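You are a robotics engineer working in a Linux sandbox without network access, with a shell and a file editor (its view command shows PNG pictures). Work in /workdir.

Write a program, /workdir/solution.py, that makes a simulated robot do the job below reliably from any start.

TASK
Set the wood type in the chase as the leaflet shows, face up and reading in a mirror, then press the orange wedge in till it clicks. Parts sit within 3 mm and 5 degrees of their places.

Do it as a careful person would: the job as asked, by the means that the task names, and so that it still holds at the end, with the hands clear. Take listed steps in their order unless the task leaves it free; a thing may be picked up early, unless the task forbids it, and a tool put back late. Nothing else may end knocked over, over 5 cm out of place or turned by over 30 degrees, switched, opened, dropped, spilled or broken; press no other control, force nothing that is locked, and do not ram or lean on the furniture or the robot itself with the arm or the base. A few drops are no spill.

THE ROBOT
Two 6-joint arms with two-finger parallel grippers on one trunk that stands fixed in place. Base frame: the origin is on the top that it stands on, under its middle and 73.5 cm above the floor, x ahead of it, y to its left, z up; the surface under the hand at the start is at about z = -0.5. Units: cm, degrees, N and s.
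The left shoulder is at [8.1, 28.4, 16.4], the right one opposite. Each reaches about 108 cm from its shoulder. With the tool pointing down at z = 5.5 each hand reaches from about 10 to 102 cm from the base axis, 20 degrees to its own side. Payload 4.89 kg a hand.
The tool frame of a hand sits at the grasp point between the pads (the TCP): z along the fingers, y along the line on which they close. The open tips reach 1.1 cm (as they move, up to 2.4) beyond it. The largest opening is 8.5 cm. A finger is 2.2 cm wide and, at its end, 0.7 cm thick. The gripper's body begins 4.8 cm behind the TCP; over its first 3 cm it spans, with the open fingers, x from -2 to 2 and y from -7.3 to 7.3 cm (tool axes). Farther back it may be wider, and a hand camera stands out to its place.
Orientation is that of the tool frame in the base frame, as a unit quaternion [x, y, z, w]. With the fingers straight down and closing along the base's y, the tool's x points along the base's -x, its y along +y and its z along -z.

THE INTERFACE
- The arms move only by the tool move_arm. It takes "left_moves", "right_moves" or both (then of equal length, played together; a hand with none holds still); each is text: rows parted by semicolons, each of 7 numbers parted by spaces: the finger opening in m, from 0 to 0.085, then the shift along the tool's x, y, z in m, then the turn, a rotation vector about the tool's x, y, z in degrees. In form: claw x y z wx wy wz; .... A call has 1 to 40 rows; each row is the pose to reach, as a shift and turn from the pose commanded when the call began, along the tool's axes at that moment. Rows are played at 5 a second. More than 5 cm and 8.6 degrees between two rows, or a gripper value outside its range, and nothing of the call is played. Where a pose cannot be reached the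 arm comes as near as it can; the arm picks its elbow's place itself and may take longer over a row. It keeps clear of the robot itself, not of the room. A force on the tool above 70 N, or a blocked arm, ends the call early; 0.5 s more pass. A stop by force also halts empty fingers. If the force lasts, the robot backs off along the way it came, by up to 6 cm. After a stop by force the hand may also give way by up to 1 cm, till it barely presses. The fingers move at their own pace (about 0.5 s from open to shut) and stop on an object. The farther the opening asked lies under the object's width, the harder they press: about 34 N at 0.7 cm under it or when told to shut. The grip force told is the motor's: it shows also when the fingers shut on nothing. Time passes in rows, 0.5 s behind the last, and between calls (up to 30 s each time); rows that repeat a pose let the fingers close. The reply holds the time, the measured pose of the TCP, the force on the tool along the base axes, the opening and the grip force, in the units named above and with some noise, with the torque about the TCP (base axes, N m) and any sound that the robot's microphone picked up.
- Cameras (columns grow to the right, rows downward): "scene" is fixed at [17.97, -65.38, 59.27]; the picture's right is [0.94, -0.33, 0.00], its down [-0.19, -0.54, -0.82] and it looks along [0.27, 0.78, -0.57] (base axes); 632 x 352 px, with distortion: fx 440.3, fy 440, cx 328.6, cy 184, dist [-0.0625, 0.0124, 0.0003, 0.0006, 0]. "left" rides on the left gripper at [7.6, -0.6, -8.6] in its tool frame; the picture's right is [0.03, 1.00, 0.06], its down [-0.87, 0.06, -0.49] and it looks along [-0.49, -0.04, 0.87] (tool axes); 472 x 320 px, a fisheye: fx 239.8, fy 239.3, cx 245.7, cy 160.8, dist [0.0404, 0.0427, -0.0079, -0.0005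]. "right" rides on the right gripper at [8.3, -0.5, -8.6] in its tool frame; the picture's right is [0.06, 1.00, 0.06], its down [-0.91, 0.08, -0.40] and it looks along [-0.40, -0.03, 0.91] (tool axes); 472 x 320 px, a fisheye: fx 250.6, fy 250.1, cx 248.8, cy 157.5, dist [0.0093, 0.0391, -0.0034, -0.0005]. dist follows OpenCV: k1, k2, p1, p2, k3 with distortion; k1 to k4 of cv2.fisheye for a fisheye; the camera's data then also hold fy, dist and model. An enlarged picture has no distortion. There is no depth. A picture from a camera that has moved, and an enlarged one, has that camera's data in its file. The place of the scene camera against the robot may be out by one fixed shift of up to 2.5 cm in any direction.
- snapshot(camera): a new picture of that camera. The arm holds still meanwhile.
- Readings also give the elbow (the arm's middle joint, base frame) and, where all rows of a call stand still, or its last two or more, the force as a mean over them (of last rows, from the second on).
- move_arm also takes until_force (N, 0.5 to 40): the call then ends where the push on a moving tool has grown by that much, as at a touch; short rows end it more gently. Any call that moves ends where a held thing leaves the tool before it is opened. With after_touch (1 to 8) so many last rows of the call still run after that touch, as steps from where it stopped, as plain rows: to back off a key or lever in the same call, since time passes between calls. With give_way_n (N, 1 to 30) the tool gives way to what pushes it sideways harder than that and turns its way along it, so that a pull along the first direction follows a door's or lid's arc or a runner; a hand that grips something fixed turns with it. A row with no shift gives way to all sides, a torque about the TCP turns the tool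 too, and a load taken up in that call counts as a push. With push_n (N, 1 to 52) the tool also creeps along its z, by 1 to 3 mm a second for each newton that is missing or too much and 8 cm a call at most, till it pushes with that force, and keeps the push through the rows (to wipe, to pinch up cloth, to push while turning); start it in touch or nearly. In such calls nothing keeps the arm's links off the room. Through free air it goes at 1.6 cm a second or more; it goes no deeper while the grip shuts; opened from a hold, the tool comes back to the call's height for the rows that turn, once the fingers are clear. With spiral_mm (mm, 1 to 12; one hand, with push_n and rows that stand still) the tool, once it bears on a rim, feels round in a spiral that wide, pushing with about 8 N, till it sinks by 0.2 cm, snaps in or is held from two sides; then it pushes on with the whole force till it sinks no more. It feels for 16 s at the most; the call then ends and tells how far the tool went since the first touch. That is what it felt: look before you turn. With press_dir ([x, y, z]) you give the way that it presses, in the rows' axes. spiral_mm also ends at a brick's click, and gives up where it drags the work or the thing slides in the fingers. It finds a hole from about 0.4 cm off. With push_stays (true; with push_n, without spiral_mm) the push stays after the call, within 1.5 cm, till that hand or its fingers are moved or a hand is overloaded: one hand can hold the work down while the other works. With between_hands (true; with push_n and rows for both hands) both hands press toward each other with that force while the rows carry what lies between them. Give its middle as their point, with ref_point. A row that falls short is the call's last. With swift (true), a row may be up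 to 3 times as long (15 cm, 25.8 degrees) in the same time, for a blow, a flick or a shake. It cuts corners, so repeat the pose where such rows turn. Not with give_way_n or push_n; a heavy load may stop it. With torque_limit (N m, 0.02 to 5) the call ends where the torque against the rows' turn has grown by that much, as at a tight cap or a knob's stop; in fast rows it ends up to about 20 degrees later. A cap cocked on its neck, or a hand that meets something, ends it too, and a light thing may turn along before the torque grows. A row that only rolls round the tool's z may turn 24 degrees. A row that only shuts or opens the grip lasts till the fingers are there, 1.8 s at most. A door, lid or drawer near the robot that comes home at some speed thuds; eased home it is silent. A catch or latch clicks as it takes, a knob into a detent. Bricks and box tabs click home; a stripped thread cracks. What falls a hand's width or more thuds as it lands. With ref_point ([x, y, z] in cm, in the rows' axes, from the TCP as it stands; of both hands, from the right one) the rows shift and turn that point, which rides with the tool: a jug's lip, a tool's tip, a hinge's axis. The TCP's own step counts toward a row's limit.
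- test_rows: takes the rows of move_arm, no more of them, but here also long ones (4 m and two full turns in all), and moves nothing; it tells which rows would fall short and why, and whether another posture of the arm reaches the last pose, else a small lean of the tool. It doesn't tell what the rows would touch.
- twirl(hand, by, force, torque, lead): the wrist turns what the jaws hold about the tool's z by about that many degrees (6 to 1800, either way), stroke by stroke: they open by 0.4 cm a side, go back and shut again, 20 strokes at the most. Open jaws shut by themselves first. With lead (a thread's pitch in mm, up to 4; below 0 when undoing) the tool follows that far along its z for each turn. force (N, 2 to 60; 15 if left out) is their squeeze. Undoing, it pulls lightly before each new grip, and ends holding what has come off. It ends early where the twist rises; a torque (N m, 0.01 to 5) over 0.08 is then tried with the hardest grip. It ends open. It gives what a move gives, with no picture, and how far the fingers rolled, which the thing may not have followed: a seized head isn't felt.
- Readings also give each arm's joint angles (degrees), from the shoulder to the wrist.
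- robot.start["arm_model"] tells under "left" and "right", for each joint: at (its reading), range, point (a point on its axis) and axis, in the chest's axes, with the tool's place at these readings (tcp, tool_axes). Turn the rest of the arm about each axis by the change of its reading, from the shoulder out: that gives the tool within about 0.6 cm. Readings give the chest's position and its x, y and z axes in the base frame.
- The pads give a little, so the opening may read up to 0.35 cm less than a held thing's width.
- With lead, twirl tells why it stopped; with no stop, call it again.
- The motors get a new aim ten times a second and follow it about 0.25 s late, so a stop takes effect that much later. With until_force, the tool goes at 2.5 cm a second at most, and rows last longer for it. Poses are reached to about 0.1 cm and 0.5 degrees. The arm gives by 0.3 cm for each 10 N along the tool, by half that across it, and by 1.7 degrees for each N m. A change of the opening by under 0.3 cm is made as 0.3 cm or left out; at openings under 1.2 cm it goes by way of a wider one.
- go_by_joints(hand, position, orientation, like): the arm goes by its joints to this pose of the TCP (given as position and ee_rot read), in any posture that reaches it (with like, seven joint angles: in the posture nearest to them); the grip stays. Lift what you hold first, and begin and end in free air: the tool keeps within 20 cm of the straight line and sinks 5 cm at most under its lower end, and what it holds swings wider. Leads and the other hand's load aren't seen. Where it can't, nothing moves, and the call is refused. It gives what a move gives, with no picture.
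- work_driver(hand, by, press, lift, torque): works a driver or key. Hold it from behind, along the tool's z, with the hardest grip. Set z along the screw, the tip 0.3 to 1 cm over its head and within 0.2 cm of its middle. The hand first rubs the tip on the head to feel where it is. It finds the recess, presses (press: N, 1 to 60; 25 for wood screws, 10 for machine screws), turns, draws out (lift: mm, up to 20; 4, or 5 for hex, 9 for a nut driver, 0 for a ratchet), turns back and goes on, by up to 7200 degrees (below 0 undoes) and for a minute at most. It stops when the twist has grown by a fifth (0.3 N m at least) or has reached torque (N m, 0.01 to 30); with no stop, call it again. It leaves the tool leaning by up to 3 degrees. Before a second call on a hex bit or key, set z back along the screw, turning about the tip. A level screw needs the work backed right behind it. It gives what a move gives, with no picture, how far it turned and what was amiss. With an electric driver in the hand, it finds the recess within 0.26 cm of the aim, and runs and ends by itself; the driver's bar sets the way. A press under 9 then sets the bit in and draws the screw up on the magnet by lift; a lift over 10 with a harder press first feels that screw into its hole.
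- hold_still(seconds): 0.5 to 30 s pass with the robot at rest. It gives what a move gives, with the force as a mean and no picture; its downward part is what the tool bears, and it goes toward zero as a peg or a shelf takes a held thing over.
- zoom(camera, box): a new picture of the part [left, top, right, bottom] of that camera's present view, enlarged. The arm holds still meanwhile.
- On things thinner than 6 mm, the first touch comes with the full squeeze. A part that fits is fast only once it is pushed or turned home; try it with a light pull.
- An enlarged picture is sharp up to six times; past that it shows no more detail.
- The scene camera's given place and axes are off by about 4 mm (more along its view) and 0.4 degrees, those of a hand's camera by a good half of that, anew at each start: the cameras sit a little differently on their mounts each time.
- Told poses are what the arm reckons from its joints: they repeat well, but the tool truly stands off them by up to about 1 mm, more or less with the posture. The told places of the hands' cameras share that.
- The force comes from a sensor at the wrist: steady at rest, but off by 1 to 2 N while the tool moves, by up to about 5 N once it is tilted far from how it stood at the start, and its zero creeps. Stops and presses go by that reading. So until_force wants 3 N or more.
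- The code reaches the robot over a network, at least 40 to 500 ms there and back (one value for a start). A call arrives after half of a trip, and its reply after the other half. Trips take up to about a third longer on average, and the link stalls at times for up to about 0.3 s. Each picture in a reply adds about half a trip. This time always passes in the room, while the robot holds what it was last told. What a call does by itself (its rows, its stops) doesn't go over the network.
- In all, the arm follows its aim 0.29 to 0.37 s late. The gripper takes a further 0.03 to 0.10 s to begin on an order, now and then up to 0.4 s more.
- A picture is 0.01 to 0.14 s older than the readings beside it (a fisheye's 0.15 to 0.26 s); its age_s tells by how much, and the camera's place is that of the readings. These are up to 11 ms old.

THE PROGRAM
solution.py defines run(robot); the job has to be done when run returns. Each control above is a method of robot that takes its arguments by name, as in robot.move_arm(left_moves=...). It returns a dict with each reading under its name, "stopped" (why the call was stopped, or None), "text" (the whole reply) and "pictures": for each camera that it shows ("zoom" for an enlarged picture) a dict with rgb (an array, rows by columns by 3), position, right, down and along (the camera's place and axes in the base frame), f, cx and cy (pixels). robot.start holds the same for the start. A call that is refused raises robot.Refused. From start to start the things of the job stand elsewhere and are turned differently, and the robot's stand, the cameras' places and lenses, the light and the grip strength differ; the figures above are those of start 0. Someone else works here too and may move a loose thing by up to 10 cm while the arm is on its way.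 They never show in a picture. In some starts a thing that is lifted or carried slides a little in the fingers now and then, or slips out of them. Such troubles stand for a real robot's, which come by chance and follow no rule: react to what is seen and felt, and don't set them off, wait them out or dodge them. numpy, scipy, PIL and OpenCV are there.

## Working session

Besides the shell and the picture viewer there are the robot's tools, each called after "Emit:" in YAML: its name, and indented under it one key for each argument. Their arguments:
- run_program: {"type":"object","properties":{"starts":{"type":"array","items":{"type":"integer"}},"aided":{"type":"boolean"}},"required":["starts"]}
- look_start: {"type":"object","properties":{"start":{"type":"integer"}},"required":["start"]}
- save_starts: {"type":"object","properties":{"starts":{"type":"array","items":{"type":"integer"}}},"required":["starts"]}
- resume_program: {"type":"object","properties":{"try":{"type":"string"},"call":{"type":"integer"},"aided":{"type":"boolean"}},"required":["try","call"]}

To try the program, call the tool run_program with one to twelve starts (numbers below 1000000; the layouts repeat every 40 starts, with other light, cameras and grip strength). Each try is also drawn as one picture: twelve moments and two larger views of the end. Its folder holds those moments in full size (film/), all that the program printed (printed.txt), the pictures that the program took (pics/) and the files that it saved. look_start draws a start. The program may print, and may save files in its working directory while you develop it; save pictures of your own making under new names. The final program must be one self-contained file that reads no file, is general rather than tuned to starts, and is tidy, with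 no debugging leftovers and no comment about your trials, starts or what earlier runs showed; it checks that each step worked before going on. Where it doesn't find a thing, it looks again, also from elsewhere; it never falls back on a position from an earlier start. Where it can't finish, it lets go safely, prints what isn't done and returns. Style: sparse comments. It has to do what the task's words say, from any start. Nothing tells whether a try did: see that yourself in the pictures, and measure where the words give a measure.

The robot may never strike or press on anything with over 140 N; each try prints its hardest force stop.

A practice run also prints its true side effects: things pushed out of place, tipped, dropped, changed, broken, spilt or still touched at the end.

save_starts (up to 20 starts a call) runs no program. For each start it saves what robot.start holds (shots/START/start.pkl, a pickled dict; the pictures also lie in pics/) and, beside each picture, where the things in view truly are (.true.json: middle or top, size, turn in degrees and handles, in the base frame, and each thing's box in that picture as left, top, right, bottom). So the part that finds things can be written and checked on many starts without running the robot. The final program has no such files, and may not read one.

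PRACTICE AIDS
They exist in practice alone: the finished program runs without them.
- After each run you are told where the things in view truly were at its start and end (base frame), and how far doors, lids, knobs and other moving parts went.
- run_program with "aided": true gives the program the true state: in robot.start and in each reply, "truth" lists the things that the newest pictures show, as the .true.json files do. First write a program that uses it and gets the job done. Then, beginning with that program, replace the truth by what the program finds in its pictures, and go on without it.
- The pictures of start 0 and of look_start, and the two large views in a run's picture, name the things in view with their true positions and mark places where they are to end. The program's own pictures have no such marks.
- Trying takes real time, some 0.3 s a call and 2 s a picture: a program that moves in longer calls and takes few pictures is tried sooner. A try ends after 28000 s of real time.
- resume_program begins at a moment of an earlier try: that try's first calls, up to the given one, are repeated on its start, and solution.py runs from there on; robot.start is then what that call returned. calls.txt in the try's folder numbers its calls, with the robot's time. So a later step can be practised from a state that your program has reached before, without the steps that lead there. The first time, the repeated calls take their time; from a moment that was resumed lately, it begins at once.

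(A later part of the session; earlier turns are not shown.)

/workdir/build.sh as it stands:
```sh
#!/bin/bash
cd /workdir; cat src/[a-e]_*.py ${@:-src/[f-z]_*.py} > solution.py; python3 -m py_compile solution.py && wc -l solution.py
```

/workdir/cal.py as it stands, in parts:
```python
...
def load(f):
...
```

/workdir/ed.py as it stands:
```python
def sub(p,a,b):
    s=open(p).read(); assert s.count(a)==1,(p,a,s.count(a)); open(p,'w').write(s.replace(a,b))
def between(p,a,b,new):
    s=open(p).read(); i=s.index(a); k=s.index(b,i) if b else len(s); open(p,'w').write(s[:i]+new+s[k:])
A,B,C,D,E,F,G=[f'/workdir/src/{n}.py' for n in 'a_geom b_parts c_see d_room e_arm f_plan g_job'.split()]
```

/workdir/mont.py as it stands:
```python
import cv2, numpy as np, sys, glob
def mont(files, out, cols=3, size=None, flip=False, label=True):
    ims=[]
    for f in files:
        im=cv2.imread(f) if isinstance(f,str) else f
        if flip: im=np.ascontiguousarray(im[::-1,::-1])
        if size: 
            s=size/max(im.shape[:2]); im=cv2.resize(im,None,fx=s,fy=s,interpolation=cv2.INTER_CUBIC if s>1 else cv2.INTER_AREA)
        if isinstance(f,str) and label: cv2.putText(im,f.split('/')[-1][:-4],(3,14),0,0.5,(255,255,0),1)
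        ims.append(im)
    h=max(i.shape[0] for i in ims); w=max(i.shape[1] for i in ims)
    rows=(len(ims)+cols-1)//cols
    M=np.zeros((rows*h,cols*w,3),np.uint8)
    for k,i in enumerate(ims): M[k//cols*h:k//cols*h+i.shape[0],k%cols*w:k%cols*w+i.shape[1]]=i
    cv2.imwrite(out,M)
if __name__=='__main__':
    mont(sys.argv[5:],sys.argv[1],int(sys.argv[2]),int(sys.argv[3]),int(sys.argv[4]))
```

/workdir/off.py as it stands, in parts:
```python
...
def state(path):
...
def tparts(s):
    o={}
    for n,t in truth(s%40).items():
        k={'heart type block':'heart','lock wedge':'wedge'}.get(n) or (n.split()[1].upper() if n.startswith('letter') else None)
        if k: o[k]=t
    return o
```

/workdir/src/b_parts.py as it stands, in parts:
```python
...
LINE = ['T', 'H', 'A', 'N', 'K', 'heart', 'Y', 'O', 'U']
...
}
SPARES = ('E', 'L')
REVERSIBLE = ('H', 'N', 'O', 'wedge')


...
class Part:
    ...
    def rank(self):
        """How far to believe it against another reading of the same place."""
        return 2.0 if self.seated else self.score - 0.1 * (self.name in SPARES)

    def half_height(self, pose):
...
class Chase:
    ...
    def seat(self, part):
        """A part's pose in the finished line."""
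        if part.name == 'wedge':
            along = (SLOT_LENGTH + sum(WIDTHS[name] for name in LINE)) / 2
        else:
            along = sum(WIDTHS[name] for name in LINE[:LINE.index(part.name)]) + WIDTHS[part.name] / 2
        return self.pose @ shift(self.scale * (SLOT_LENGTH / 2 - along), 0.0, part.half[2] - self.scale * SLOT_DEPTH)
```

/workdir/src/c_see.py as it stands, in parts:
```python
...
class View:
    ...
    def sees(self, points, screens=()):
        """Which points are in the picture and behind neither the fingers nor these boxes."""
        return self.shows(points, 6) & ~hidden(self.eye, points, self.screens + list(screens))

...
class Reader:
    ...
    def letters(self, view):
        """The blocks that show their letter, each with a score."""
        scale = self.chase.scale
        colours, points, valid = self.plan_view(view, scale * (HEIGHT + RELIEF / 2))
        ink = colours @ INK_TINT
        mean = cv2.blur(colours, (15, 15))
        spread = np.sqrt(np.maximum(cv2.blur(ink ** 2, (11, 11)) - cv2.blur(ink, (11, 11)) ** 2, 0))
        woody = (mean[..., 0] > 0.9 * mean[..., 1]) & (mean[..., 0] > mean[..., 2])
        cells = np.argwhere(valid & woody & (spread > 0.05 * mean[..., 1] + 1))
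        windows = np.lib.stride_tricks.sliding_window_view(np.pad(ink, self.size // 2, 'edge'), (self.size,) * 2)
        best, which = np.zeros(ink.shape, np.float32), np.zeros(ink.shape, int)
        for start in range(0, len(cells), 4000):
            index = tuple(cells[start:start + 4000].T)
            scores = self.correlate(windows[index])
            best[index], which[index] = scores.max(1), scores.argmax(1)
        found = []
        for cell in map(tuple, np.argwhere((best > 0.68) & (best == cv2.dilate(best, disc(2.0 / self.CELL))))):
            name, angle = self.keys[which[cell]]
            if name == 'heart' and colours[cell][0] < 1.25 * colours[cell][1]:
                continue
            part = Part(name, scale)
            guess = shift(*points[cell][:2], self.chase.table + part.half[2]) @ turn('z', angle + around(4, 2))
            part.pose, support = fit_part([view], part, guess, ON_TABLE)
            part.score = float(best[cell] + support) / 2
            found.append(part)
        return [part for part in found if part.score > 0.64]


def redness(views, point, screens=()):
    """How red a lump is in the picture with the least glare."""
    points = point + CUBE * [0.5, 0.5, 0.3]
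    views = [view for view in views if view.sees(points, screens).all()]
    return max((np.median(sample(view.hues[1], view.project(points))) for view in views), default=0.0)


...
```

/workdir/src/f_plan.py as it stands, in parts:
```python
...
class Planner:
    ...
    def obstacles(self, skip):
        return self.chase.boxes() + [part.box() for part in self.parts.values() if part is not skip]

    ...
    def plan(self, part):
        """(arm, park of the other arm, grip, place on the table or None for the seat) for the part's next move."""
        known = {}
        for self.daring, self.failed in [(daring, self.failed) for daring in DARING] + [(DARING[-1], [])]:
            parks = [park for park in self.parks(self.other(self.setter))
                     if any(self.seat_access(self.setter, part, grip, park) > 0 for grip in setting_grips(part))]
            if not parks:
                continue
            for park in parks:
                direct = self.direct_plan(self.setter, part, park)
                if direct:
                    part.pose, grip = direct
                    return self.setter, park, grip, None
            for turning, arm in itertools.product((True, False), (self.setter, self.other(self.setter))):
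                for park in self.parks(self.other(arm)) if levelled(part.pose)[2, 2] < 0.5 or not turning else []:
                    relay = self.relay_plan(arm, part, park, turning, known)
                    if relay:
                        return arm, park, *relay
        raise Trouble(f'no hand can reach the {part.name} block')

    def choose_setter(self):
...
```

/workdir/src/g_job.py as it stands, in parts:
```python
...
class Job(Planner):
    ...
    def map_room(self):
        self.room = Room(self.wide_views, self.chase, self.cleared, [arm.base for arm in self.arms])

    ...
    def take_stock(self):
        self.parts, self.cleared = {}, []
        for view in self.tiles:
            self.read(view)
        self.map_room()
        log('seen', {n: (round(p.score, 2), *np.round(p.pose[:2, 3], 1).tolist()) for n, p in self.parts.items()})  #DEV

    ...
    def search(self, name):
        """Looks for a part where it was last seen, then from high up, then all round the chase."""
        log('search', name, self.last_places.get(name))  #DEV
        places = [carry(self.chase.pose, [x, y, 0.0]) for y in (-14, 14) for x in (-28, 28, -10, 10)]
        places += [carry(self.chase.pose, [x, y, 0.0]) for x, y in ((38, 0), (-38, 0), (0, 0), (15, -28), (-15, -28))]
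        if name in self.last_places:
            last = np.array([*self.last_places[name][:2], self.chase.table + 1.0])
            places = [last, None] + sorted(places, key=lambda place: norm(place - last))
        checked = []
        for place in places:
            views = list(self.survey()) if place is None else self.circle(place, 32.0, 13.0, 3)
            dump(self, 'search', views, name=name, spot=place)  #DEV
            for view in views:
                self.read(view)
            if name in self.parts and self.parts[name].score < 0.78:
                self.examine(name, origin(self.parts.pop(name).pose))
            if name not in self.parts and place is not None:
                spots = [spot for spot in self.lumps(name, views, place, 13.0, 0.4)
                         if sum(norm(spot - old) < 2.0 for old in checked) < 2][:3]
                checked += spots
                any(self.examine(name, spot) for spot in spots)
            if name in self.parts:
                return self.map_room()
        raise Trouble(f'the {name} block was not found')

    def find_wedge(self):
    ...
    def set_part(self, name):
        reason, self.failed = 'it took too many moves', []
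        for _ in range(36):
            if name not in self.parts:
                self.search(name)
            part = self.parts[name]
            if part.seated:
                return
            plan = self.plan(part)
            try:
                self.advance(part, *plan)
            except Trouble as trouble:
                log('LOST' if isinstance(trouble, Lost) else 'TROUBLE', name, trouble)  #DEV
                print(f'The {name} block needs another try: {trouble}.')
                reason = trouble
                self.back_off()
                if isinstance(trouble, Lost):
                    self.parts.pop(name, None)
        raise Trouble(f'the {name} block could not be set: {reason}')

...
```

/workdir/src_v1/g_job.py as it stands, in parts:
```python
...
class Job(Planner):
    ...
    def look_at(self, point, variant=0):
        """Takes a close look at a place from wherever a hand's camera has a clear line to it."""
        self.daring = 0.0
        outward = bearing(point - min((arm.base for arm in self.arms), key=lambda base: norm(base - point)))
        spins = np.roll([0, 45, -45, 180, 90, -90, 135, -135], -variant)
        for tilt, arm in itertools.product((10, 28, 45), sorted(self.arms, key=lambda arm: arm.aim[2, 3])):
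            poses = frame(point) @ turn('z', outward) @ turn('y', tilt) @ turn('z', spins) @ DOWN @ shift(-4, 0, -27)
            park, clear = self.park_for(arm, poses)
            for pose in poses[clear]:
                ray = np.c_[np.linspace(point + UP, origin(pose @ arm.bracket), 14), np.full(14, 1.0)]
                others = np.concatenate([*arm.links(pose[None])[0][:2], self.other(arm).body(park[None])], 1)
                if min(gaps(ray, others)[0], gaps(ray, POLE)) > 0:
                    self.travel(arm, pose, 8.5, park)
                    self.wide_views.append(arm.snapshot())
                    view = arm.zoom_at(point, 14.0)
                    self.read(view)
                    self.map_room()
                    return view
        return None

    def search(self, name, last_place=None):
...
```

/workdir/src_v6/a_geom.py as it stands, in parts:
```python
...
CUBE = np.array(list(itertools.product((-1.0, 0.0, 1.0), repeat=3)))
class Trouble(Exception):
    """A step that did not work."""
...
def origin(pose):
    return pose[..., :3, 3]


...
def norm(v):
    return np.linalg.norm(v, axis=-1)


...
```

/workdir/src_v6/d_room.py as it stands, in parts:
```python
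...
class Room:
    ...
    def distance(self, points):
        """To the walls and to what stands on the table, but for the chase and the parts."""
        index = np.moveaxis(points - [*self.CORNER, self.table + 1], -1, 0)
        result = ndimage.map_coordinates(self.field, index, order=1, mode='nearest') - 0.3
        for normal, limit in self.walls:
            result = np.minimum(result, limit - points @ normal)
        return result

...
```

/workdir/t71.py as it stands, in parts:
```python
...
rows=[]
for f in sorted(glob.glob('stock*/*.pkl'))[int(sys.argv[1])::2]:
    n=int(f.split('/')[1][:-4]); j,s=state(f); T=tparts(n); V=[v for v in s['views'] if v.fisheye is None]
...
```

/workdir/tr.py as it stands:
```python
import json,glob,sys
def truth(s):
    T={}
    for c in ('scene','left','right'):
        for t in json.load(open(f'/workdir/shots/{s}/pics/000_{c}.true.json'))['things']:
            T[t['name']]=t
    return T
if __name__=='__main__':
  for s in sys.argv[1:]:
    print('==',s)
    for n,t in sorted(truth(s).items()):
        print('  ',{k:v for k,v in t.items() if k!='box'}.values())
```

```bash
cd /workdir && python3 - <<'E'
import pickle,numpy as np
R=pickle.load(open('/tmp/rd0.pkl','rb'))+pickle.load(open('/tmp/rd1.pkl','rb'))
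h=[r[3] for r in R if r[2]=='heart' and r[8]]; print('kept hearts',len(h),np.sort(h)[:8].round(2))
h=[r[3] for r in R if r[2]=='heart' and r[5]=='heart' and r[6]<1.5]; print('all hearts',len(h),np.percentile(h,[0,1,5,10,25,50]).round(2))
l=[r[3] for r in R if r[2] in 'EL' and r[10] and not(r[5]==r[2] and r[6]<1.5)]; print('false spares',np.sort(l)[::-1][:10].round(2))
from ed import *
sub(B,"""SPARES = ('E', 'L')
""","""SPARES = ('E', 'L')
DOUBT = {'heart': 0.05, 'E': 0.1, 'L': 0.1}
""")
sub(B,'''        """How far to believe it against another reading of the same place."""
        return 2.0 if self.seated else self.score - 0.1 * (self.name in SPARES)
''','''        """How far to believe it: plain shapes also match by chance."""
        return 2.0 if self.seated else self.score - DOUBT.get(self.name, 0.0)
''')
sub(C,"return [part for part in found if part.score > 0.64]","return [part for part in found if part.rank() > 0.64]")
sub(C,'''    """How red a lump is in the picture with the least glare."""
    points = point + CUBE * [0.5, 0.5, 0.3]
    views = [view for view in views if view.sees(points, screens).all()]
''','''    """How red a lump is in the picture with the least glare, if possible one in which no box screens it."""
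    points = point + CUBE * [0.5, 0.5, 0.3]
    views = [view for view in views if view.sees(points).all()]
    views = [view for view in views if view.sees(points, screens).all()] or views
''')
sub(G,"""            if name in self.parts and self.parts[name].score < 0.78:""","""            if name in self.parts and self.parts[name].rank() < 0.78:""")
sub(G,"""            if name in self.parts:
                return self.map_room()
        raise Trouble(f'the {name} block was not found')
""","""            if name in self.parts:
                break
        self.map_room()
""")
sub(G,"""        reason, self.failed = 'it took too many moves', []
        for _ in range(36):
            if name not in self.parts:
                self.search(name)
            part = self.parts[name]
            if part.seated:
                return
            plan = self.plan(part)
            try:
""","""        reason, looked_again, self.failed = 'it took too many moves', False, []
        for _ in range(36):
            if name not in self.parts:
                self.search(name)
            part = self.parts.get(name)
            if part is None:
                raise Trouble(f'the {name} block was not found')
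            if part.seated:
                return
            plan = self.plan(part)
            if plan is None:
                if looked_again:
                    raise Trouble(f'no hand can reach the {name} block')
                self.last_places[name], looked_again = origin(self.parts.pop(name).pose), True
                continue
            try:
""")
sub(F,"""        raise Trouble(f'no hand can reach the {part.name} block')
""","""        return None
""")
sub(F,'''"""(arm, park of the other arm, grip, place on the table or None for the seat) for the part's next move."""''',
'''"""The part's next move, if there is one: arm, other arm's park, grip, and a place or None for the seat."""''')
E
grep -n "def find_wedge" -A9 src/g_job.py; cat t47.py t48.py; ls exam | wc -l
```

```text
kept hearts 54 [0.84 0.87 0.87 0.87 0.87 0.87 0.87 0.88]
all hearts 409 [0.72 0.74 0.78 0.79 0.83 0.87]
false spares [0.7  0.7  0.7  0.69 0.68 0.68 0.68 0.67 0.67 0.67]
242:    def find_wedge(self):
243-        self.parts = {name: part for name, part in self.parts.items()
244-                      if name in LINE or redness(self.tiles, origin(part.pose)) < REDDER_THAN_WOOD}
245-        spots = self.lumps('wedge', self.tiles, origin(self.chase.pose), 42.0, 0.5, 2.0)
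246-        log('wedge lumps', np.array(spots[:3]))  #DEV
247-        if not any(self.examine('wedge', spot) for spot in spots[:3]):
248-            self.search('wedge')
249-        self.map_room()
250-
251-    def chase_views(self, arm, spots):
from off import *
out={}
for f in sorted(glob.glob('exam/*examine.pkl'))[int(sys.argv[2])::2]:
    if ('028_start38' in f and int(f.split('_')[2])>30) or ('027_start26' in f and int(f.split('_')[2])>32) or ('025_start31' in f and 8<int(f.split('_')[2])<22): continue
    j,s=state(f); V=s['views']; name=s['name']
    if name=='wedge' and '027' not in f: continue
    h=j.hull(name,V,s['spot'],4.0,0.2); p=Part(name,j.chase.scale)
    m,p.pose,sc=find_pose(V,p,h,j.reader,j.obstacles(None)); out[f]=(name,m,sc,p.pose)
pickle.dump(out,open(f'/tmp/{sys.argv[1]}{sys.argv[2]}.pkl','wb'))
from off import *
L=lambda t:{**pickle.load(open(f'/tmp/{t}0.pkl','rb')),**pickle.load(open(f'/tmp/{t}1.pkl','rb'))}
a,b=L(sys.argv[1]),L(sys.argv[2]); print(len(a),sum(x[2]>.55 for x in a.values()),sum(x[2]>.55 for x in b.values()))
for f in sorted(a):
    x,y=a[f],b[f]
    if max(x[2],y[2])>0.45 and (min(x[2],y[2])<0.6 or not alike(x[3],y[3],0.15,3)): print(f[5:-12],x[0],'%.2f %.2f -> %.2f %.2f'%(x[1],x[2],y[1],y[2]),step_of(inv(x[3])@y[3]) if min(x[2],y[2]) else '')
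409
```

```bash
cd /workdir && cat > t72.py <<'E'
from off import *
log=lambda *a:None
for f in sorted(glob.glob('stock*/*.pkl'),key=lambda f:int(f.split('/')[1][:-4]))[int(sys.argv[1])::2]:
    n=int(f.split('/')[1][:-4]); j,s=state(f); T=tparts(n)
    j.tiles=V=[v for v in s['views'] if v.fisheye is None]; j.wide_views=[v for v in s['views'] if v.fisheye is not None]
    weak=[k for k,p in j.parts.items() if p.rank()<=0.64]
    if not weak: continue
    j.take_stock(); out=[]
    j.parts={k:p for k,p in j.parts.items() if k in LINE or redness(V,origin(p.pose))<0.6}
    lumps=j.lumps('wedge',V,origin(j.chase.pose),42.0,0.5,2.0)
    def nm(p): return ([k for k,t in T.items() if norm(p[:2]-t['centre'][:2])<2.2]+['?'])[0]
    for k in LINE:
        if k not in j.parts: out.append(k+':MISSING'); continue
        p=j.parts[k]; j.failed=[]; plan=j.plan(p)
        if plan:
            arm,park,grip,place=plan
            if place is not None or j.daring: out.append(f"{k}:{arm.side[0]}{np.degrees(np.arccos(min(1,-(p.pose@grip.tool)[2,2]))):.0f}"+'!'*int(j.daring))
        else: out.append(k+':FAIL')
        p.pose=j.chase.seat(p); p.seated=True
    old=s['parts']
    print(n,'weak',[(k,round(float(j.room.distance(origin(old[k]['pose'])[None])[0]),1)) for k in weak],'spares',[k for k in SPARES if k in j.parts],'wedge rank',([nm(p) for p in lumps]+['wedge']).index('wedge'),*out,flush=True)
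E
python3 t72.py 0 & python3 t72.py 1; wait
python3 - <<'E'
from off import *
for f in ('keep/159/04_examine.pkl',):
    j,s=state(f); print(origin(s['pose']),redness(s['views'],origin(s['pose']),j.obstacles(None)))
E
```

```text
1 weak [('L', -0.3)] spares ['E'] wedge rank 0 U:r40
2 weak [('L', -0.3)] spares [] wedge rank 0 U:l0
6 weak [('L', -0.3)] spares [] wedge rank 0 heart:l28 Y:l15 O:l28 U:l0
13 weak [('E', -0.3)] spares ['L'] wedge rank 0 T:l15 H:l15! heart:l28 O:l15
22 weak [('L', 20.5)] spares ['E'] wedge rank 0 N:l15
15 weak [('L', 0.2)] spares [] wedge rank 0 N:l15 U:l15
34 weak [('L', 1.5)] spares ['E'] wedge rank 0 N:l28
23 weak [('E', -0.3)] spares ['L'] wedge rank 0 H:r40
133 weak [('E', -0.3)] spares ['L'] wedge rank 0 T:l15 H:l15! heart:l28 O:l15
25 weak [('L', -0.3)] spares [] wedge rank 0 T:r15 heart:r15 Y:r15 U:r40
143 weak [('E', -0.3)] spares ['L'] wedge rank 0 H:r40
31 weak [('E', -0.3)] spares ['L'] wedge rank 0 H:l28 N:MISSING
37 weak [('L', -0.3)] spares ['E'] wedge rank 0 Y:l40
151 weak [('E', -0.3)] spares ['L'] wedge rank 0 T:l0 H:l28
136 weak [('L', -0.1)] spares ['E'] wedge rank 0 T:r40
154 weak [('L', 1.2)] spares ['E'] wedge rank 0 N:l28
173 weak [('E', -0.3)] spares ['L'] wedge rank 0 T:l28 H:l15! heart:l28 O:l15 U:l15
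159 weak [('L', 1.0)] spares ['E'] wedge rank 0 heart:l15
244 weak [('L', -0.3)] spares [] wedge rank 0 O:l50!! U:l28
204 weak [('L', -0.3)] spares [] wedge rank 0 O:l40!! U:l15
[23.07 12.4   0.05] 0.9442427
```

```bash
cd /workdir && python3 - <<'E'
from off import *
log=lambda *a:None
ims=[]
for f in ('stock/34.pkl','stock2/154.pkl','stock/15.pkl','stock/22.pkl'):
    j,s=state(f); n=int(f.split('/')[1][:-4]); T=tparts(n); L=j.parts['L']; o=origin(L.pose)
    print(n,round(L.score,2),o,sorted((round(float(norm(o[:2]-t['centre'][:2])),1),k) for k,t in T.items())[:3])
    j.tiles=V=[v for v in s['views'] if v.fisheye is None]; j.wide_views=[v for v in s['views'] if v.fisheye is not None]; j.take_stock()
    i,k=np.round(o[:2]-j.room.CORNER).astype(int)
    print(j.room.heights[i-4:i+5,k-4:k+5].astype(int))
E
```

```text
34 0.65 [ 33.96 -24.2    0.68] [(8.3, 'Y'), (17.3, 'T'), (17.9, 'A')]
[[0 0 0 0 0 0 0 0 0]
 [0 0 0 0 0 0 0 0 0]
 [0 0 0 0 0 0 0 0 0]
 [3 3 3 0 0 0 0 0 0]
 [3 3 3 0 0 0 0 0 0]
 [3 3 3 0 0 0 0 0 0]
 [0 0 0 0 0 0 0 0 0]
 [0 0 0 0 0 0 0 0 0]
 [0 0 0 0 0 0 0 0 0]]
154 0.66 [ 34.1  -24.53   0.7 ] [(8.7, 'Y'), (17.5, 'T'), (18.2, 'A')]
[[0 0 0 0 0 0 0 0 0]
 [0 0 0 0 0 0 0 0 0]
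 [0 0 0 0 0 0 0 0 0]
 [0 3 3 3 0 0 0 0 0]
 [0 3 3 3 0 0 0 0 0]
 [0 3 3 3 0 0 0 0 0]
 [0 0 0 0 0 0 0 0 0]
 [0 0 0 0 0 0 0 0 0]
 [0 0 0 0 0 0 0 0 0]]
15 0.73 [31.59 -4.54  0.04] [(0.1, 'L'), (8.2, 'K'), (20.3, 'O')]
[[0 0 0 0 0 0 0 0 0]
 [0 0 0 0 0 0 0 0 0]
 [0 0 0 0 0 0 0 0 0]
 [0 0 0 0 3 0 0 0 0]
 [0 0 0 0 3 0 0 0 0]
 [0 0 0 0 0 0 0 0 0]
 [0 0 0 0 0 0 0 0 0]
 [0 0 0 0 0 0 0 0 0]
 [0 0 0 0 0 0 0 0 0]]
22 0.69 [32.95 23.23  0.94] [(3.6, 'H'), (13.1, 'N'), (15.4, 'heart')]
[[0 0 0 0 0 0 0 0 0]
 [0 0 0 0 0 0 0 0 0]
 [0 0 0 0 0 0 0 0 0]
 [0 0 0 0 0 0 0 0 0]
 [0 0 0 0 0 0 0 0 0]
 [0 0 0 0 0 0 0 0 0]
 [0 0 0 0 0 0 0 0 0]
 [0 0 0 0 0 0 0 0 0]
 [0 0 0 0 0 0 0 0 0]]
```

```bash
cd /workdir && python3 - <<'E'
from ed import *
sub(B,"DOUBT = {'heart': 0.05, 'E': 0.1, 'L': 0.1}","DOUBT = {'heart': 0.05, 'E': 0.08, 'L': 0.08}")
E
./build.sh; rm -rf src_v7; cp -r src src_v7; rm -rf runs/032* runs/033*
```

```text
1811 solution.py
```

Emit:
run_program:
  starts: [159,1209,1210,1211,1214,1215,1217,1218,1219,1220,1221,1222]

```text
start 159: the program ran to its end; ended at 690 s after 404 calls; force stops 0; side effects: none; picture: runs/037_start159/film.png
truly, at the start (base frame, cm): letter t type block middle [19.0, 4.7, 0.3], turned -124.0 degrees; letter h type block middle [13.6, 7.0, 0.3], turned 68.0 degrees; letter a type block middle [27.6, 22.3, 0.3], turned -97.0 degrees; letter n type block middle [23.6, -11.8, 0.3], turned 3.0 degrees; letter k type block middle [41.7, 27.3, 0.3], turned 10.0 degrees; heart type block middle [13.7, 20.0, 0.3], turned -125.0 degrees; letter y type block middle [15.3, -9.1, 0.3], turned 106.0 degrees; letter o type block middle [37.3, 12.1, 0.3], turned 31.0 degrees; letter u type block middle [37.1, -3.4, 0.3], turned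 -153.0 degrees; lock wedge middle [23.0, 12.5, 0.0], turned 91.0 degrees; type leaflet middle [58.9, 2.4, 11.8], turned -98.0 degrees; letter e type block middle [35.9, 36.0, 0.3], turned -80.0 degrees; letter l type block middle [34.8, -20.0, 0.2], turned -121.0 degrees; yellow ribbon spool middle [40.4, -40.9, 3.0], turned 83.0 degrees
truly, at the end (base frame, cm): letter t type block middle [27.4, -4.2, 1.0], turned -93.0 degrees; letter h type block middle [27.5, -2.2, 1.0], turned -93.0 degrees; letter a type block middle [27.7, -0.1, 1.0], turned -93.0 degrees; letter n type block middle [27.8, 2.0, 1.0], turned -93.0 degrees; letter k type block middle [27.9, 4.0, 1.0], turned -93.0 degrees; heart type block middle [28.0, 6.3, 1.0], turned -93.0 degrees; letter y type block middle [28.2, 8.5, 1.0], turned -93.0 degrees; letter o type block middle [28.2, 10.5, 1.0], turned -93.0 degrees; letter u type block middle [28.4, 12.6, 1.0], turned -93.0 degrees; lock wedge middle [28.5, 14.4, 1.0], turned -93.0 degrees
The wedge block needs another try: it left the fingers.
The line is set and the wedge has clicked in.

start 1209: the program ran to its end; ended at 593 s after 350 calls; force stops 0; side effects: none; picture: runs/037_start1209/film.png
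truly, at the start (base frame, cm): letter t type block middle [19.1, 22.7, 1.1], turned 46.0 degrees; letter h type block middle [27.4, 13.4, 1.1], turned -71.0 degrees; letter a type block middle [29.3, 24.3, 1.1], turned 177.0 degrees; letter n type block middle [12.2, -28.0, 1.1], turned -79.0 degrees; letter k type block middle [45.6, 22.2, 1.1], turned 107.0 degrees; heart type block middle [37.1, -0.5, 1.1], turned 169.0 degrees; letter y type block middle [43.0, 16.4, 1.1], turned 178.0 degrees; letter o type block middle [15.0, -2.5, 1.1], turned 101.0 degrees; letter u type block middle [44.8, -1.3, 1.1], turned -144.0 degrees; lock wedge middle [38.1, -6.0, 0.7], turned -85.0 degrees; type leaflet middle [62.6, 2.9, 12.3], turned -98.0 degrees; letter e type block middle [44.0, 27.3, 1.1], turned -116.0 degrees; letter l type block middle [35.2, -20.4, 1.1], turned -136.0 degrees; yellow ribbon spool middle [38.7, -34.5, 3.7], turned 84.0 degrees
truly, at the end (base frame, cm): letter t type block middle [30.1, -6.0, 1.9], turned -98.0 degrees; letter h type block middle [30.4, -4.0, 1.9], turned -98.0 degrees; letter a type block middle [30.7, -1.8, 1.9], turned -98.0 degrees; letter n type block middle [31.0, 0.4, 1.9], turned -98.0 degrees; letter k type block middle [31.3, 2.5, 1.9], turned -98.0 degrees; heart type block middle [31.7, 4.9, 1.9], turned -98.0 degrees; letter y type block middle [32.0, 7.2, 1.9], turned -98.0 degrees; letter o type block middle [32.3, 9.4, 1.9], turned -98.0 degrees; letter u type block middle [32.7, 11.5, 1.9], turned -98.0 degrees; lock wedge middle [32.9, 13.4, 1.8], turned -98.0 degrees
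The line is set and the wedge has clicked in.

start 1210: the program ran to its end; ended at 604 s after 377 calls; force stops 0; side effects: none; picture: runs/037_start1210/film.png
truly, at the start (base frame, cm): letter t type block middle [34.8, -6.7, 0.5], turned 18.0 degrees; letter h type block middle [20.5, 3.6, 0.5], turned -176.0 degrees; letter a type block middle [37.1, 14.7, 0.5], turned 101.0 degrees; letter n type block middle [38.0, 8.8, 0.5], turned -58.0 degrees; letter k type block middle [27.4, -19.2, 0.5], turned -102.0 degrees; heart type block middle [40.9, -19.8, 0.5], turned 78.0 degrees; letter y type block middle [34.2, 1.5, 0.5], turned -144.0 degrees; letter o type block middle [26.5, -25.4, 0.5], turned 9.0 degrees; letter u type block middle [12.5, -6.8, 0.5], turned 35.0 degrees; lock wedge middle [38.8, 21.9, 0.2], turned -124.0 degrees; type leaflet middle [58.2, 3.6, 12.7], turned -91.0 degrees; dispenser leaflet middle [55.4, -60.6, 12.7], turned -92.0 degrees; yellow ribbon spool middle [38.6, -33.4, 2.9], turned 77.0 degrees; blue ribbon spool middle [37.3, -38.7, 3.1], turned -103.0 degrees; letter e type block middle [33.2, 29.0, 0.3], turned 46.0 degrees; red ribbon spool middle [36.0, -44.4, 2.7], turned 77.0 degrees
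truly, at the end (base frame, cm): letter t type block middle [26.6, -4.5, 1.4], turned -92.0 degrees; letter h type block middle [26.6, -2.3, 1.4], turned 88.0 degrees; letter a type block middle [26.7, 0.0, 1.4], turned -92.0 degrees; letter n type block middle [26.8, 2.3, 1.4], turned 88.0 degrees; letter k type block middle [26.9, 4.6, 1.4], turned -92.0 degrees; heart type block middle [26.9, 7.1, 1.4], turned -92.0 degrees; letter y type block middle [27.0, 9.6, 1.4], turned -92.0 degrees; letter o type block middle [27.0, 11.9, 1.4], turned -92.0 degrees; letter u type block middle [27.1, 14.2, 1.4], turned -91.0 degrees; lock wedge middle [27.2, 16.3, 1.3], turned 88.0 degrees
The H block needs another try: it was not where it had been.
The line is set and the wedge has clicked in.

start 1211: the program ran to its end; ended at 833 s after 374 calls; force stops 0; side effects: none; picture: runs/037_start1211/film.png
truly, at the start (base frame, cm): letter t type block middle [14.9, 30.3, 0.6], turned 89.0 degrees; letter h type block middle [16.9, 5.4, 0.6], turned 107.0 degrees; letter a type block middle [27.6, -6.8, 0.6], turned 29.0 degrees; letter n type block middle [20.1, -14.3, 0.6], turned -115.0 degrees; letter k type block middle [30.7, 11.1, 0.6], turned -2.0 degrees; heart type block middle [14.5, -11.1, 0.6], turned 20.0 degrees; letter y type block middle [36.5, 37.9, 0.6], turned -5.0 degrees; letter o type block middle [8.4, -0.5, 0.6], turned 168.0 degrees; letter u type block middle [29.1, -17.0, 0.6], turned -158.0 degrees; lock wedge middle [40.4, 13.8, 0.3], turned 135.0 degrees; type leaflet middle [54.2, 16.8, 12.9], turned -77.0 degrees; yellow ribbon spool middle [47.1, -19.1, 2.7], turned 62.0 degrees; letter l type block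 middle [32.7, -12.8, 0.6], turned -110.0 degrees; blue ribbon spool middle [44.4, -24.2, 3.1], turned 62.0 degrees; letter e type block middle [22.6, 44.2, 0.5], turned 162.0 degrees; spool rest middle [44.2, -24.5, 0.3], turned -118.0 degrees
truly, at the end (base frame, cm): letter t type block middle [25.1, 1.4, 1.4], turned -77.0 degrees; letter h type block middle [24.7, 3.4, 1.4], turned -77.0 degrees; letter a type block middle [24.1, 5.6, 1.4], turned -77.0 degrees; letter n type block middle [23.6, 7.8, 1.4], turned 103.0 degrees; letter k type block middle [23.1, 9.9, 1.4], turned -77.0 degrees; heart type block middle [22.6, 12.2, 1.4], turned -77.0 degrees; letter y type block middle [22.0, 14.5, 1.4], turned -77.0 degrees; letter o type block middle [21.5, 16.6, 1.4], turned -77.0 degrees; letter u type block middle [21.0, 18.7, 1.4], turned -77.0 degrees; lock wedge middle [20.6, 20.6, 1.4], turned 103.0 degrees
The line is set and the wedge has clicked in.

start 1214: the program ran to its end; ended at 648 s after 375 calls; force stops 0; side effects: none; picture: runs/037_start1214/film.png
truly, at the start (base frame, cm): letter t type block middle [37.5, 22.2, 1.1], turned 179.0 degrees; letter h type block middle [24.5, 24.7, 1.1], turned -23.0 degrees; letter a type block middle [35.6, 7.6, 1.1], turned 154.0 degrees; letter n type block middle [21.6, 31.8, 1.1], turned -68.0 degrees; letter k type block middle [34.3, -7.5, 1.1], turned -68.0 degrees; heart type block middle [46.2, 40.0, 1.1], turned -84.0 degrees; letter y type block middle [32.6, 33.5, 1.1], turned 39.0 degrees; letter o type block middle [12.7, 0.2, 1.1], turned -174.0 degrees; letter u type block middle [18.6, 1.9, 1.1], turned 11.0 degrees; lock wedge middle [37.0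, 13.9, 0.7], turned -141.0 degrees; type leaflet middle [60.6, 5.0, 13.8], turned -101.0 degrees; letter e type block middle [36.6, 37.1, 1.1], turned -132.0 degrees; letter l type block middle [33.6, -15.6, 1.1], turned -78.0 degrees; yellow ribbon spool middle [38.2, -28.8, 3.4], turned 100.0 degrees; blue ribbon spool middle [39.1, -34.1, 3.4], turned 100.0 degrees
truly, at the end (base frame, cm): letter t type block middle [28.9, -1.2, 1.8], turned -98.0 degrees; letter h type block middle [29.2, 0.7, 1.8], turned 82.0 degrees; letter a type block middle [29.5, 2.9, 1.8], turned -98.0 degrees; letter n type block middle [29.8, 5.0, 1.8], turned 82.0 degrees; letter k type block middle [30.1, 7.0, 1.8], turned -98.0 degrees; heart type block middle [30.4, 9.3, 1.8], turned -98.0 degrees; letter y type block middle [30.8, 11.5, 1.8], turned -98.0 degrees; letter o type block middle [31.0, 13.6, 1.8], turned -98.0 degrees; letter u type block middle [31.4, 15.7, 1.8], turned -98.0 degrees; lock wedge middle [31.6, 17.5, 1.8], turned -98.0 degrees
The H block needs another try: it was not gripped.
The H block needs another try: it was not where it had been.
The line is set and the wedge has clicked in.

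start 1215: the program ran to its end; ended at 602 s after 352 calls; force stops 0; side effects: none; picture: runs/037_start1215/film.png
truly, at the start (base frame, cm): letter t type block middle [41.5, 22.8, 0.1], turned -74.0 degrees; letter h type block middle [36.3, 17.1, 0.1], turned -68.0 degrees; letter a type block middle [31.4, 48.7, 0.1], turned -127.0 degrees; letter n type block middle [19.8, 21.4, 0.1], turned 50.0 degrees; letter k type block middle [30.4, 3.6, 0.1], turned -145.0 degrees; heart type block middle [46.9, 45.7, 0.1], turned 3.0 degrees; letter y type block middle [45.4, 19.1, 0.1], turned 64.0 degrees; letter o type block middle [18.0, 10.6, 0.1], turned 99.0 degrees; letter u type block middle [24.2, 41.2, 0.1], turned -91.0 degrees; lock wedge middle [41.2, 36.8, -0.2], turned 87.0 degrees; type leaflet middle [61.8, 9.0, 11.9], turned -99.0 degrees; letter l type block middle [31.7, -4.5, 0.2], turned -72.0 degrees; letter e type block middle [39.0, 46.1, 0.0], turned 56.0 degrees; yellow ribbon spool middle [36.4, -20.1, 2.6], turned 80.0 degrees; blue ribbon spool middle [35.3, -25.8, 2.8], turned 80.0 degrees; spool rest middle [35.3, -26.2, 0.0], turned -100.0 degrees
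truly, at the end (base frame, cm): letter t type block middle [29.5, 12.1, 0.9], turned -100.0 degrees; letter h type block middle [29.8, 14.0, 0.9], turned 80.0 degrees; letter a type block middle [30.2, 16.1, 0.9], turned -100.0 degrees; letter n type block middle [30.6, 18.2, 0.9], turned -100.0 degrees; letter k type block middle [30.9, 20.2, 0.9], turned -100.0 degrees; heart type block middle [31.3, 22.5, 0.9], turned -100.0 degrees; letter y type block middle [31.7, 24.7, 0.9], turned -100.0 degrees; letter o type block middle [32.1, 26.8, 0.9], turned -100.0 degrees; letter u type block middle [32.5, 28.8, 0.9], turned -100.0 degrees; lock wedge middle [32.8, 30.6, 0.8], turned -100.0 degrees
The line is set and the wedge has clicked in.

start 1217: the program ran to its end; ended at 716 s after 348 calls; force stops 0; side effects: none; picture: runs/037_start1217/film.png
truly, at the start (base frame, cm): letter t type block middle [38.2, -17.7, 0.7], turned -100.0 degrees; letter h type block middle [31.1, -23.9, 0.7], turned 85.0 degrees; letter a type block middle [8.4, -21.6, 0.7], turned 171.0 degrees; letter n type block middle [41.5, -7.2, 0.7], turned 158.0 degrees; letter k type block middle [24.7, -15.5, 0.7], turned 60.0 degrees; heart type block middle [20.2, 22.8, 0.7], turned -89.0 degrees; letter y type block middle [21.1, -7.8, 0.7], turned 120.0 degrees; letter o type block middle [23.6, 5.7, 0.7], turned -123.0 degrees; letter u type block middle [45.1, 26.2, 0.7], turned 162.0 degrees; lock wedge middle [40.5, 12.1, 0.3], turned 90.0 degrees; type leaflet middle [60.7, -1.8, 12.6], turned -90.0 degrees; red ribbon spool middle [38.5, -48.7, 3.3], turned 105.0 degrees; blue ribbon spool middle [37.1, -43.3, 3.2], turned 105.0 degrees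; yellow ribbon spool middle [35.7, -38.2, 2.9], turned -75.0 degrees; spool rest middle [37.2, -43.7, 0.4], turned -75.0 degrees; dispenser leaflet middle [51.6, -71.7, 12.6], turned -103.0 degrees
truly, at the end (base frame, cm): letter t type block middle [29.8, -9.4, 1.6], turned -96.0 degrees; letter h type block middle [30.0, -7.2, 1.6], turned -96.0 degrees; letter a type block middle [30.2, -4.8, 1.6], turned -96.0 degrees; letter n type block middle [30.6, -2.5, 1.6], turned -96.0 degrees; letter k type block middle [30.8, -0.1, 1.6], turned -96.0 degrees; heart type block middle [31.1, 2.4, 1.6], turned -96.0 degrees; letter y type block middle [31.3, 4.9, 1.6], turned -96.0 degrees; letter o type block middle [31.6, 7.3, 1.6], turned 84.0 degrees; letter u type block middle [31.9, 9.6, 1.6], turned -96.0 degrees; lock wedge middle [32.0, 11.6, 1.5], turned 84.0 degrees
The line is set and the wedge has clicked in.

start 1218: the program ran to its end; ended at 675 s after 358 calls; force stops 0; side effects: none; picture: runs/037_start1218/film.png
truly, at the start (base frame, cm): letter t type block middle [14.1, 27.8, 1.1], turned -165.0 degrees; letter h type block middle [42.9, 31.2, 1.1], turned -158.0 degrees; letter a type block middle [43.8, 49.1, 1.1], turned 9.0 degrees; letter n type block middle [18.9, 55.7, 1.1], turned 163.0 degrees; letter k type block middle [29.2, 21.1, 1.1], turned 138.0 degrees; heart type block middle [46.6, 62.8, 1.1], turned 115.0 degrees; letter y type block middle [42.6, 36.0, 1.1], turned -91.0 degrees; letter o type block middle [38.1, 23.1, 1.1], turned 132.0 degrees; letter u type block middle [44.6, 54.5, 1.1], turned -85.0 degrees; lock wedge middle [38.9, 65.1, 0.7], turned -62.0 degrees; yellow ribbon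 spool middle [39.6, -1.8, 3.6], turned -92.0 degrees; letter e type block middle [43.5, 76.5, 1.1], turned -88.0 degrees; letter l type block middle [38.5, 10.4, 1.2], turned -60.0 degrees; blue ribbon spool middle [39.4, -6.9, 3.5], turned 88.0 degrees; dispenser cheek middle [23.9, 2.4, 3.6], turned 33.0 degrees; red ribbon spool middle [39.2, -12.5, 3.2], turned -87.0 degrees
truly, at the end (base frame, cm): letter t type block middle [32.3, 34.5, 1.9], turned -99.0 degrees; letter h type block middle [32.6, 36.6, 1.9], turned 81.0 degrees; letter a type block middle [33.0, 38.8, 1.9], turned -99.0 degrees; letter n type block middle [33.3, 41.1, 1.9], turned -99.0 degrees; letter k type block middle [33.6, 43.2, 1.9], turned -99.0 degrees; heart type block middle [34.0, 45.7, 1.9], turned -99.0 degrees; letter y type block middle [34.4, 48.0, 1.9], turned -99.0 degrees; letter o type block middle [34.7, 50.2, 1.9], turned -99.0 degrees; letter u type block middle [35.1, 52.5, 1.9], turned -99.0 degrees; lock wedge middle [35.3, 54.4, 1.8], turned -99.0 degrees
The line is set and the wedge has clicked in.

start 1219: the program ran to its end; ended at 622 s after 338 calls; force stops 0; side effects: none; picture: runs/037_start1219/film.png
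truly, at the start (base frame, cm): letter t type block middle [42.4, 42.7, 0.6], turned 101.0 degrees; letter h type block middle [28.4, 31.5, 0.6], turned -16.0 degrees; letter a type block middle [21.7, 10.9, 0.6], turned -37.0 degrees; letter n type block middle [40.9, 12.7, 0.6], turned 108.0 degrees; letter k type block middle [33.9, 4.3, 0.6], turned 145.0 degrees; heart type block middle [20.7, -0.2, 0.6], turned 165.0 degrees; letter y type block middle [47.6, -0.8, 0.6], turned 125.0 degrees; letter o type block middle [38.6, 21.0, 0.6], turned -21.0 degrees; letter u type block middle [44.8, 26.1, 0.6], turned -128.0 degrees; lock wedge middle [16.6, 4.4, 0.3], turned -31.0 degrees; type leaflet middle [61.4, 3.9, 11.8], turned -93.0 degrees; letter e type block middle [33.4, 41.5, 0.7], turned -42.0 degrees; letter l type block middle [39.7, -22.6, 1.1], turned -128.0 degrees
truly, at the end (base frame, cm): letter t type block middle [28.2, -1.6, 1.5], turned -92.0 degrees; letter h type block middle [28.3, 0.6, 1.5], turned 88.0 degrees; letter a type block middle [28.4, 2.9, 1.5], turned -92.0 degrees; letter n type block middle [28.5, 5.2, 1.5], turned -92.0 degrees; letter k type block middle [28.5, 7.4, 1.5], turned -92.0 degrees; heart type block middle [28.6, 9.9, 1.5], turned -92.0 degrees; letter y type block middle [28.7, 12.3, 1.5], turned -92.0 degrees; letter o type block middle [28.8, 14.5, 1.5], turned -92.0 degrees; letter u type block middle [28.9, 16.8, 1.5], turned -92.0 degrees; lock wedge middle [28.9, 18.8, 1.4], turned -92.0 degrees
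The line is set and the wedge has clicked in.

start 1220: the program ran to its end; ended at 870 s after 464 calls; force stops 0; side effects: none; picture: runs/037_start1220/film.png
truly, at the start (base frame, cm): letter t type block middle [27.9, -11.5, 0.3], turned 2.0 degrees; letter h type block middle [45.2, -14.9, 0.3], turned 116.0 degrees; letter a type block middle [38.9, 28.2, 0.3], turned 173.0 degrees; letter n type block middle [29.7, 27.2, 0.3], turned -166.0 degrees; letter k type block middle [41.8, 9.1, 0.3], turned 119.0 degrees; heart type block middle [14.8, 11.6, 0.3], turned -169.0 degrees; letter y type block middle [15.8, 2.5, 0.3], turned -171.0 degrees; letter o type block middle [21.8, 26.9, 0.3], turned -51.0 degrees; letter u type block middle [38.5, -2.9, 0.3], turned -13.0 degrees; lock wedge middle [24.5, 0.4, 0.0], turned -109.0 degrees; type leaflet middle [58.5, 12.3, 12.1], turned -84.0 degrees; letter l type block middle [41.7, -20.4, 0.4], turned -91.0 degrees; yellow ribbon spool middle [48.5, -31.0, 2.9], turned 91.0 degrees; blue ribbon spool middle [48.8, -37.0, 2.9], turned 72.0 degrees; letter e type block middle [30.0, 43.1, 0.4], turned -44.0 degrees; spool rest middle [48.8, -37.4, 0.1], turned -87.0 degrees
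truly, at the end (base frame, cm): letter t type block middle [30.4, -1.3, 1.1], turned -82.0 degrees; letter h type block middle [30.1, 0.6, 1.1], turned -82.0 degrees; letter a type block middle [29.7, 2.7, 1.1], turned -82.0 degrees; letter n type block middle [29.5, 4.9, 1.1], turned 98.0 degrees; letter k type block middle [29.1, 6.9, 1.1], turned -82.0 degrees; heart type block middle [28.8, 9.2, 1.1], turned -82.0 degrees; letter y type block middle [28.5, 11.4, 1.1], turned -82.0 degrees; letter o type block middle [28.2, 13.5, 1.1], turned 98.0 degrees; letter u type block middle [27.9, 15.5, 1.1], turned -81.0 degrees; lock wedge middle [27.6, 17.3, 1.1], turned -81.0 degrees
The A block needs another try: it left the fingers.
The Y block needs another try: it left the fingers.
The line is set and the wedge has clicked in.

start 1221: the program ran to its end; ended at 670 s after 395 calls; force stops 0; side effects: none; picture: runs/037_start1221/film.png
truly, at the start (base frame, cm): letter t type block middle [20.1, 4.9, 1.0], turned 66.0 degrees; letter h type block middle [41.2, 13.8, 1.0], turned 120.0 degrees; letter a type block middle [8.5, 7.4, 1.0], turned 39.0 degrees; letter n type block middle [28.7, -8.6, 1.0], turned 39.0 degrees; letter k type block middle [17.6, 30.1, 1.0], turned -180.0 degrees; heart type block middle [34.4, -3.2, 1.0], turned -85.0 degrees; letter y type block middle [24.9, 37.6, 1.0], turned -6.0 degrees; letter o type block middle [30.8, 32.5, 1.0], turned 104.0 degrees; letter u type block middle [44.5, -5.0, 1.0], turned -134.0 degrees; lock wedge middle [32.4, 22.5, 0.6], turned 157.0 degrees; type leaflet middle [57.0, 16.6, 13.4], turned -83.0 degrees; letter e type block middle [32.1, 45.0, 0.9], turned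 -31.0 degrees; letter l type block middle [35.9, -11.4, 1.2], turned -16.0 degrees; yellow ribbon spool middle [42.6, -29.5, 3.2], turned 100.0 degrees
truly, at the end (base frame, cm): letter t type block middle [26.6, -0.5, 1.8], turned -86.0 degrees; letter h type block middle [26.4, 1.7, 1.8], turned -86.0 degrees; letter a type block middle [26.3, 4.0, 1.8], turned -86.0 degrees; letter n type block middle [26.1, 6.3, 1.8], turned -86.0 degrees; letter k type block middle [25.9, 8.6, 1.8], turned -86.0 degrees; heart type block middle [25.8, 11.1, 1.8], turned -86.0 degrees; letter y type block middle [25.6, 13.5, 1.8], turned -86.0 degrees; letter o type block middle [25.5, 15.8, 1.8], turned -86.0 degrees; letter u type block middle [25.3, 18.1, 1.8], turned -86.0 degrees; lock wedge middle [25.2, 20.1, 1.8], turned -86.0 degrees
The line is set and the wedge has clicked in.

start 1222: the program ran to its end; ended at 703 s after 395 calls; force stops 0; side effects: none; picture: runs/037_start1222/film.png
truly, at the start (base frame, cm): letter t type block middle [30.8, -8.4, 1.0], turned -171.0 degrees; letter h type block middle [36.0, 25.2, 1.0], turned -1.0 degrees; letter a type block middle [24.3, 9.3, 1.0], turned -167.0 degrees; letter n type block middle [27.3, 35.0, 1.0], turned 159.0 degrees; letter k type block middle [36.2, 7.5, 1.0], turned -124.0 degrees; heart type block middle [48.1, 26.2, 1.0], turned -44.0 degrees; letter y type block middle [37.4, -9.8, 1.0], turned 66.0 degrees; letter o type block middle [47.1, 10.1, 1.0], turned 56.0 degrees; letter u type block middle [20.5, -14.2, 1.0], turned 70.0 degrees; lock wedge middle [37.9, 44.8, 0.6], turned 170.0 degrees; type leaflet middle [61.8, 7.0, 13.2], turned -94.0 degrees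; yellow ribbon spool middle [40.7, -28.7, 3.0], turned 70.0 degrees; letter e type block middle [42.6, 37.5, 0.9], turned -76.0 degrees; blue ribbon spool middle [38.7, -34.0, 3.1], turned -110.0 degrees; dispenser leaflet middle [54.2, -58.4, 13.2], turned -90.0 degrees; spool rest middle [38.6, -34.4, 0.6], turned -110.0 degrees
truly, at the end (base frame, cm): letter t type block middle [29.3, -1.2, 1.9], turned -94.0 degrees; letter h type block middle [29.5, 1.0, 1.9], turned 86.0 degrees; letter a type block middle [29.6, 3.4, 1.9], turned -94.0 degrees; letter n type block middle [29.8, 5.8, 1.9], turned -94.0 degrees; letter k type block middle [29.9, 8.2, 1.9], turned -94.0 degrees; heart type block middle [30.2, 10.7, 1.9], turned -94.0 degrees; letter y type block middle [30.3, 13.3, 1.9], turned -94.0 degrees; letter o type block middle [30.5, 15.7, 1.9], turned -94.0 degrees; letter u type block middle [30.7, 18.0, 1.9], turned -94.0 degrees; lock wedge middle [30.8, 20.1, 1.8], turned 86.0 degrees
The H block needs another try: it left the fingers.
The line is set and the wedge has clicked in.
```

```bash
cd /workdir && python3 lg.py 037 | sed 's/\(|v\)\{3,\}/|vvv/g; s/! stopped in row[^|]*|SHORT[^|]*//g' | cut -c1-520
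```

```text
037_start159 left 6 1.0|ex wedge 0.96|A down [[-0.7, 0.04, 0.81]|heart:lR15|Y down [[-0.66, 0.02, 0.79]|hold U 0.65/0.96 SLID [0.08, 0.0, -0.3, -0.03, 0.72, 0.04]|wedge|LOST wedge it left the fingers|search wedge|ex wedge 0.98|FINAL [] -0.01..0.05 press 26.0
037_start1209 left 6 1.0|ex wedge 0.98|T:lR15|FINAL [] -0.1..-0.01 press 18.8
037_start1210 right 6 1.0|ex wedge 0.99|LOST H moved|search H|H down [[-0.63, -0.01, 0.82]|FINAL [] -0.09..0.01 press 53.6
037_start1211 right 6 0.98|ex wedge 0.97|hold N 0.7/0.71|O:rR28|FINAL [] -0.08..-0.02 press 41.9
037_start1214 left 6 1.0|ex wedge 0.97|TROUBLE H it was not gripped|LOST H moved|search H|N:lR15|N down [[-0.66, 0.01, 0.8]|K:lR0|hold K 0.73/0.77|FINAL [] -0.04..0.01 press 20.6
037_start1215 left 5 1.0|ex wedge 0.99|N:lR15|U:lR15|FINAL [] -0.08..-0.01 press 11.2
037_start1217 left 6 1.0|ex wedge 0.99|heart:lR15|FINAL [] -0.09..0.02 press 9.4
037_start1218 left 6 1.0|ex wedge 1.0|T:lR28|N:lR15|FINAL [] -0.05..0.03 press 14.2
037_start1219 left 6 1.0|ex wedge 0.98|FINAL [] -0.04..0.07 press 7.0
037_start1220 right 6 1.0|ex wedge 0.98|A|LOST A it left the fingers|search A|A down [[-0.78, 0.01, 0.75]|A down [[-0.65, -0.03, 0.71]|A! stopped in row 3 (right hand): it sank and bears again, or is held from two sides; the co|A spiral[-0.59, -0.03, -0.11]|N down [[-0.65, -0.04, 0.7]|Y! stopped in row 4 (right hand): the held thing left the tool; the commanded pose is now th|LOST Y it left the fingers|search Y|ex Y 0.85 up [-1.0, -0.0, 0.0]|Y:rR0|Y:rR45|U down [[-0.68, -0.04, 0.69]|hold wedge 0.73/1.0 SLID [-0.1, 
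037_start1221 left 6 1.0|ex wedge 0.99|A:lR15|N down [[-0.63, 0.05, 0.98]|K:lR28|hold K 0.68/0.69|Y:lR15|hold O 0.74/0.74|FINAL [] -0.12..-0.04 press 37.8
037_start1222 left 6 1.0|ex wedge 0.89|T:lR0|H|LOST H it left the fingers|search H|N:lR15|FINAL [] -0.03..0.07 press 51.5
```

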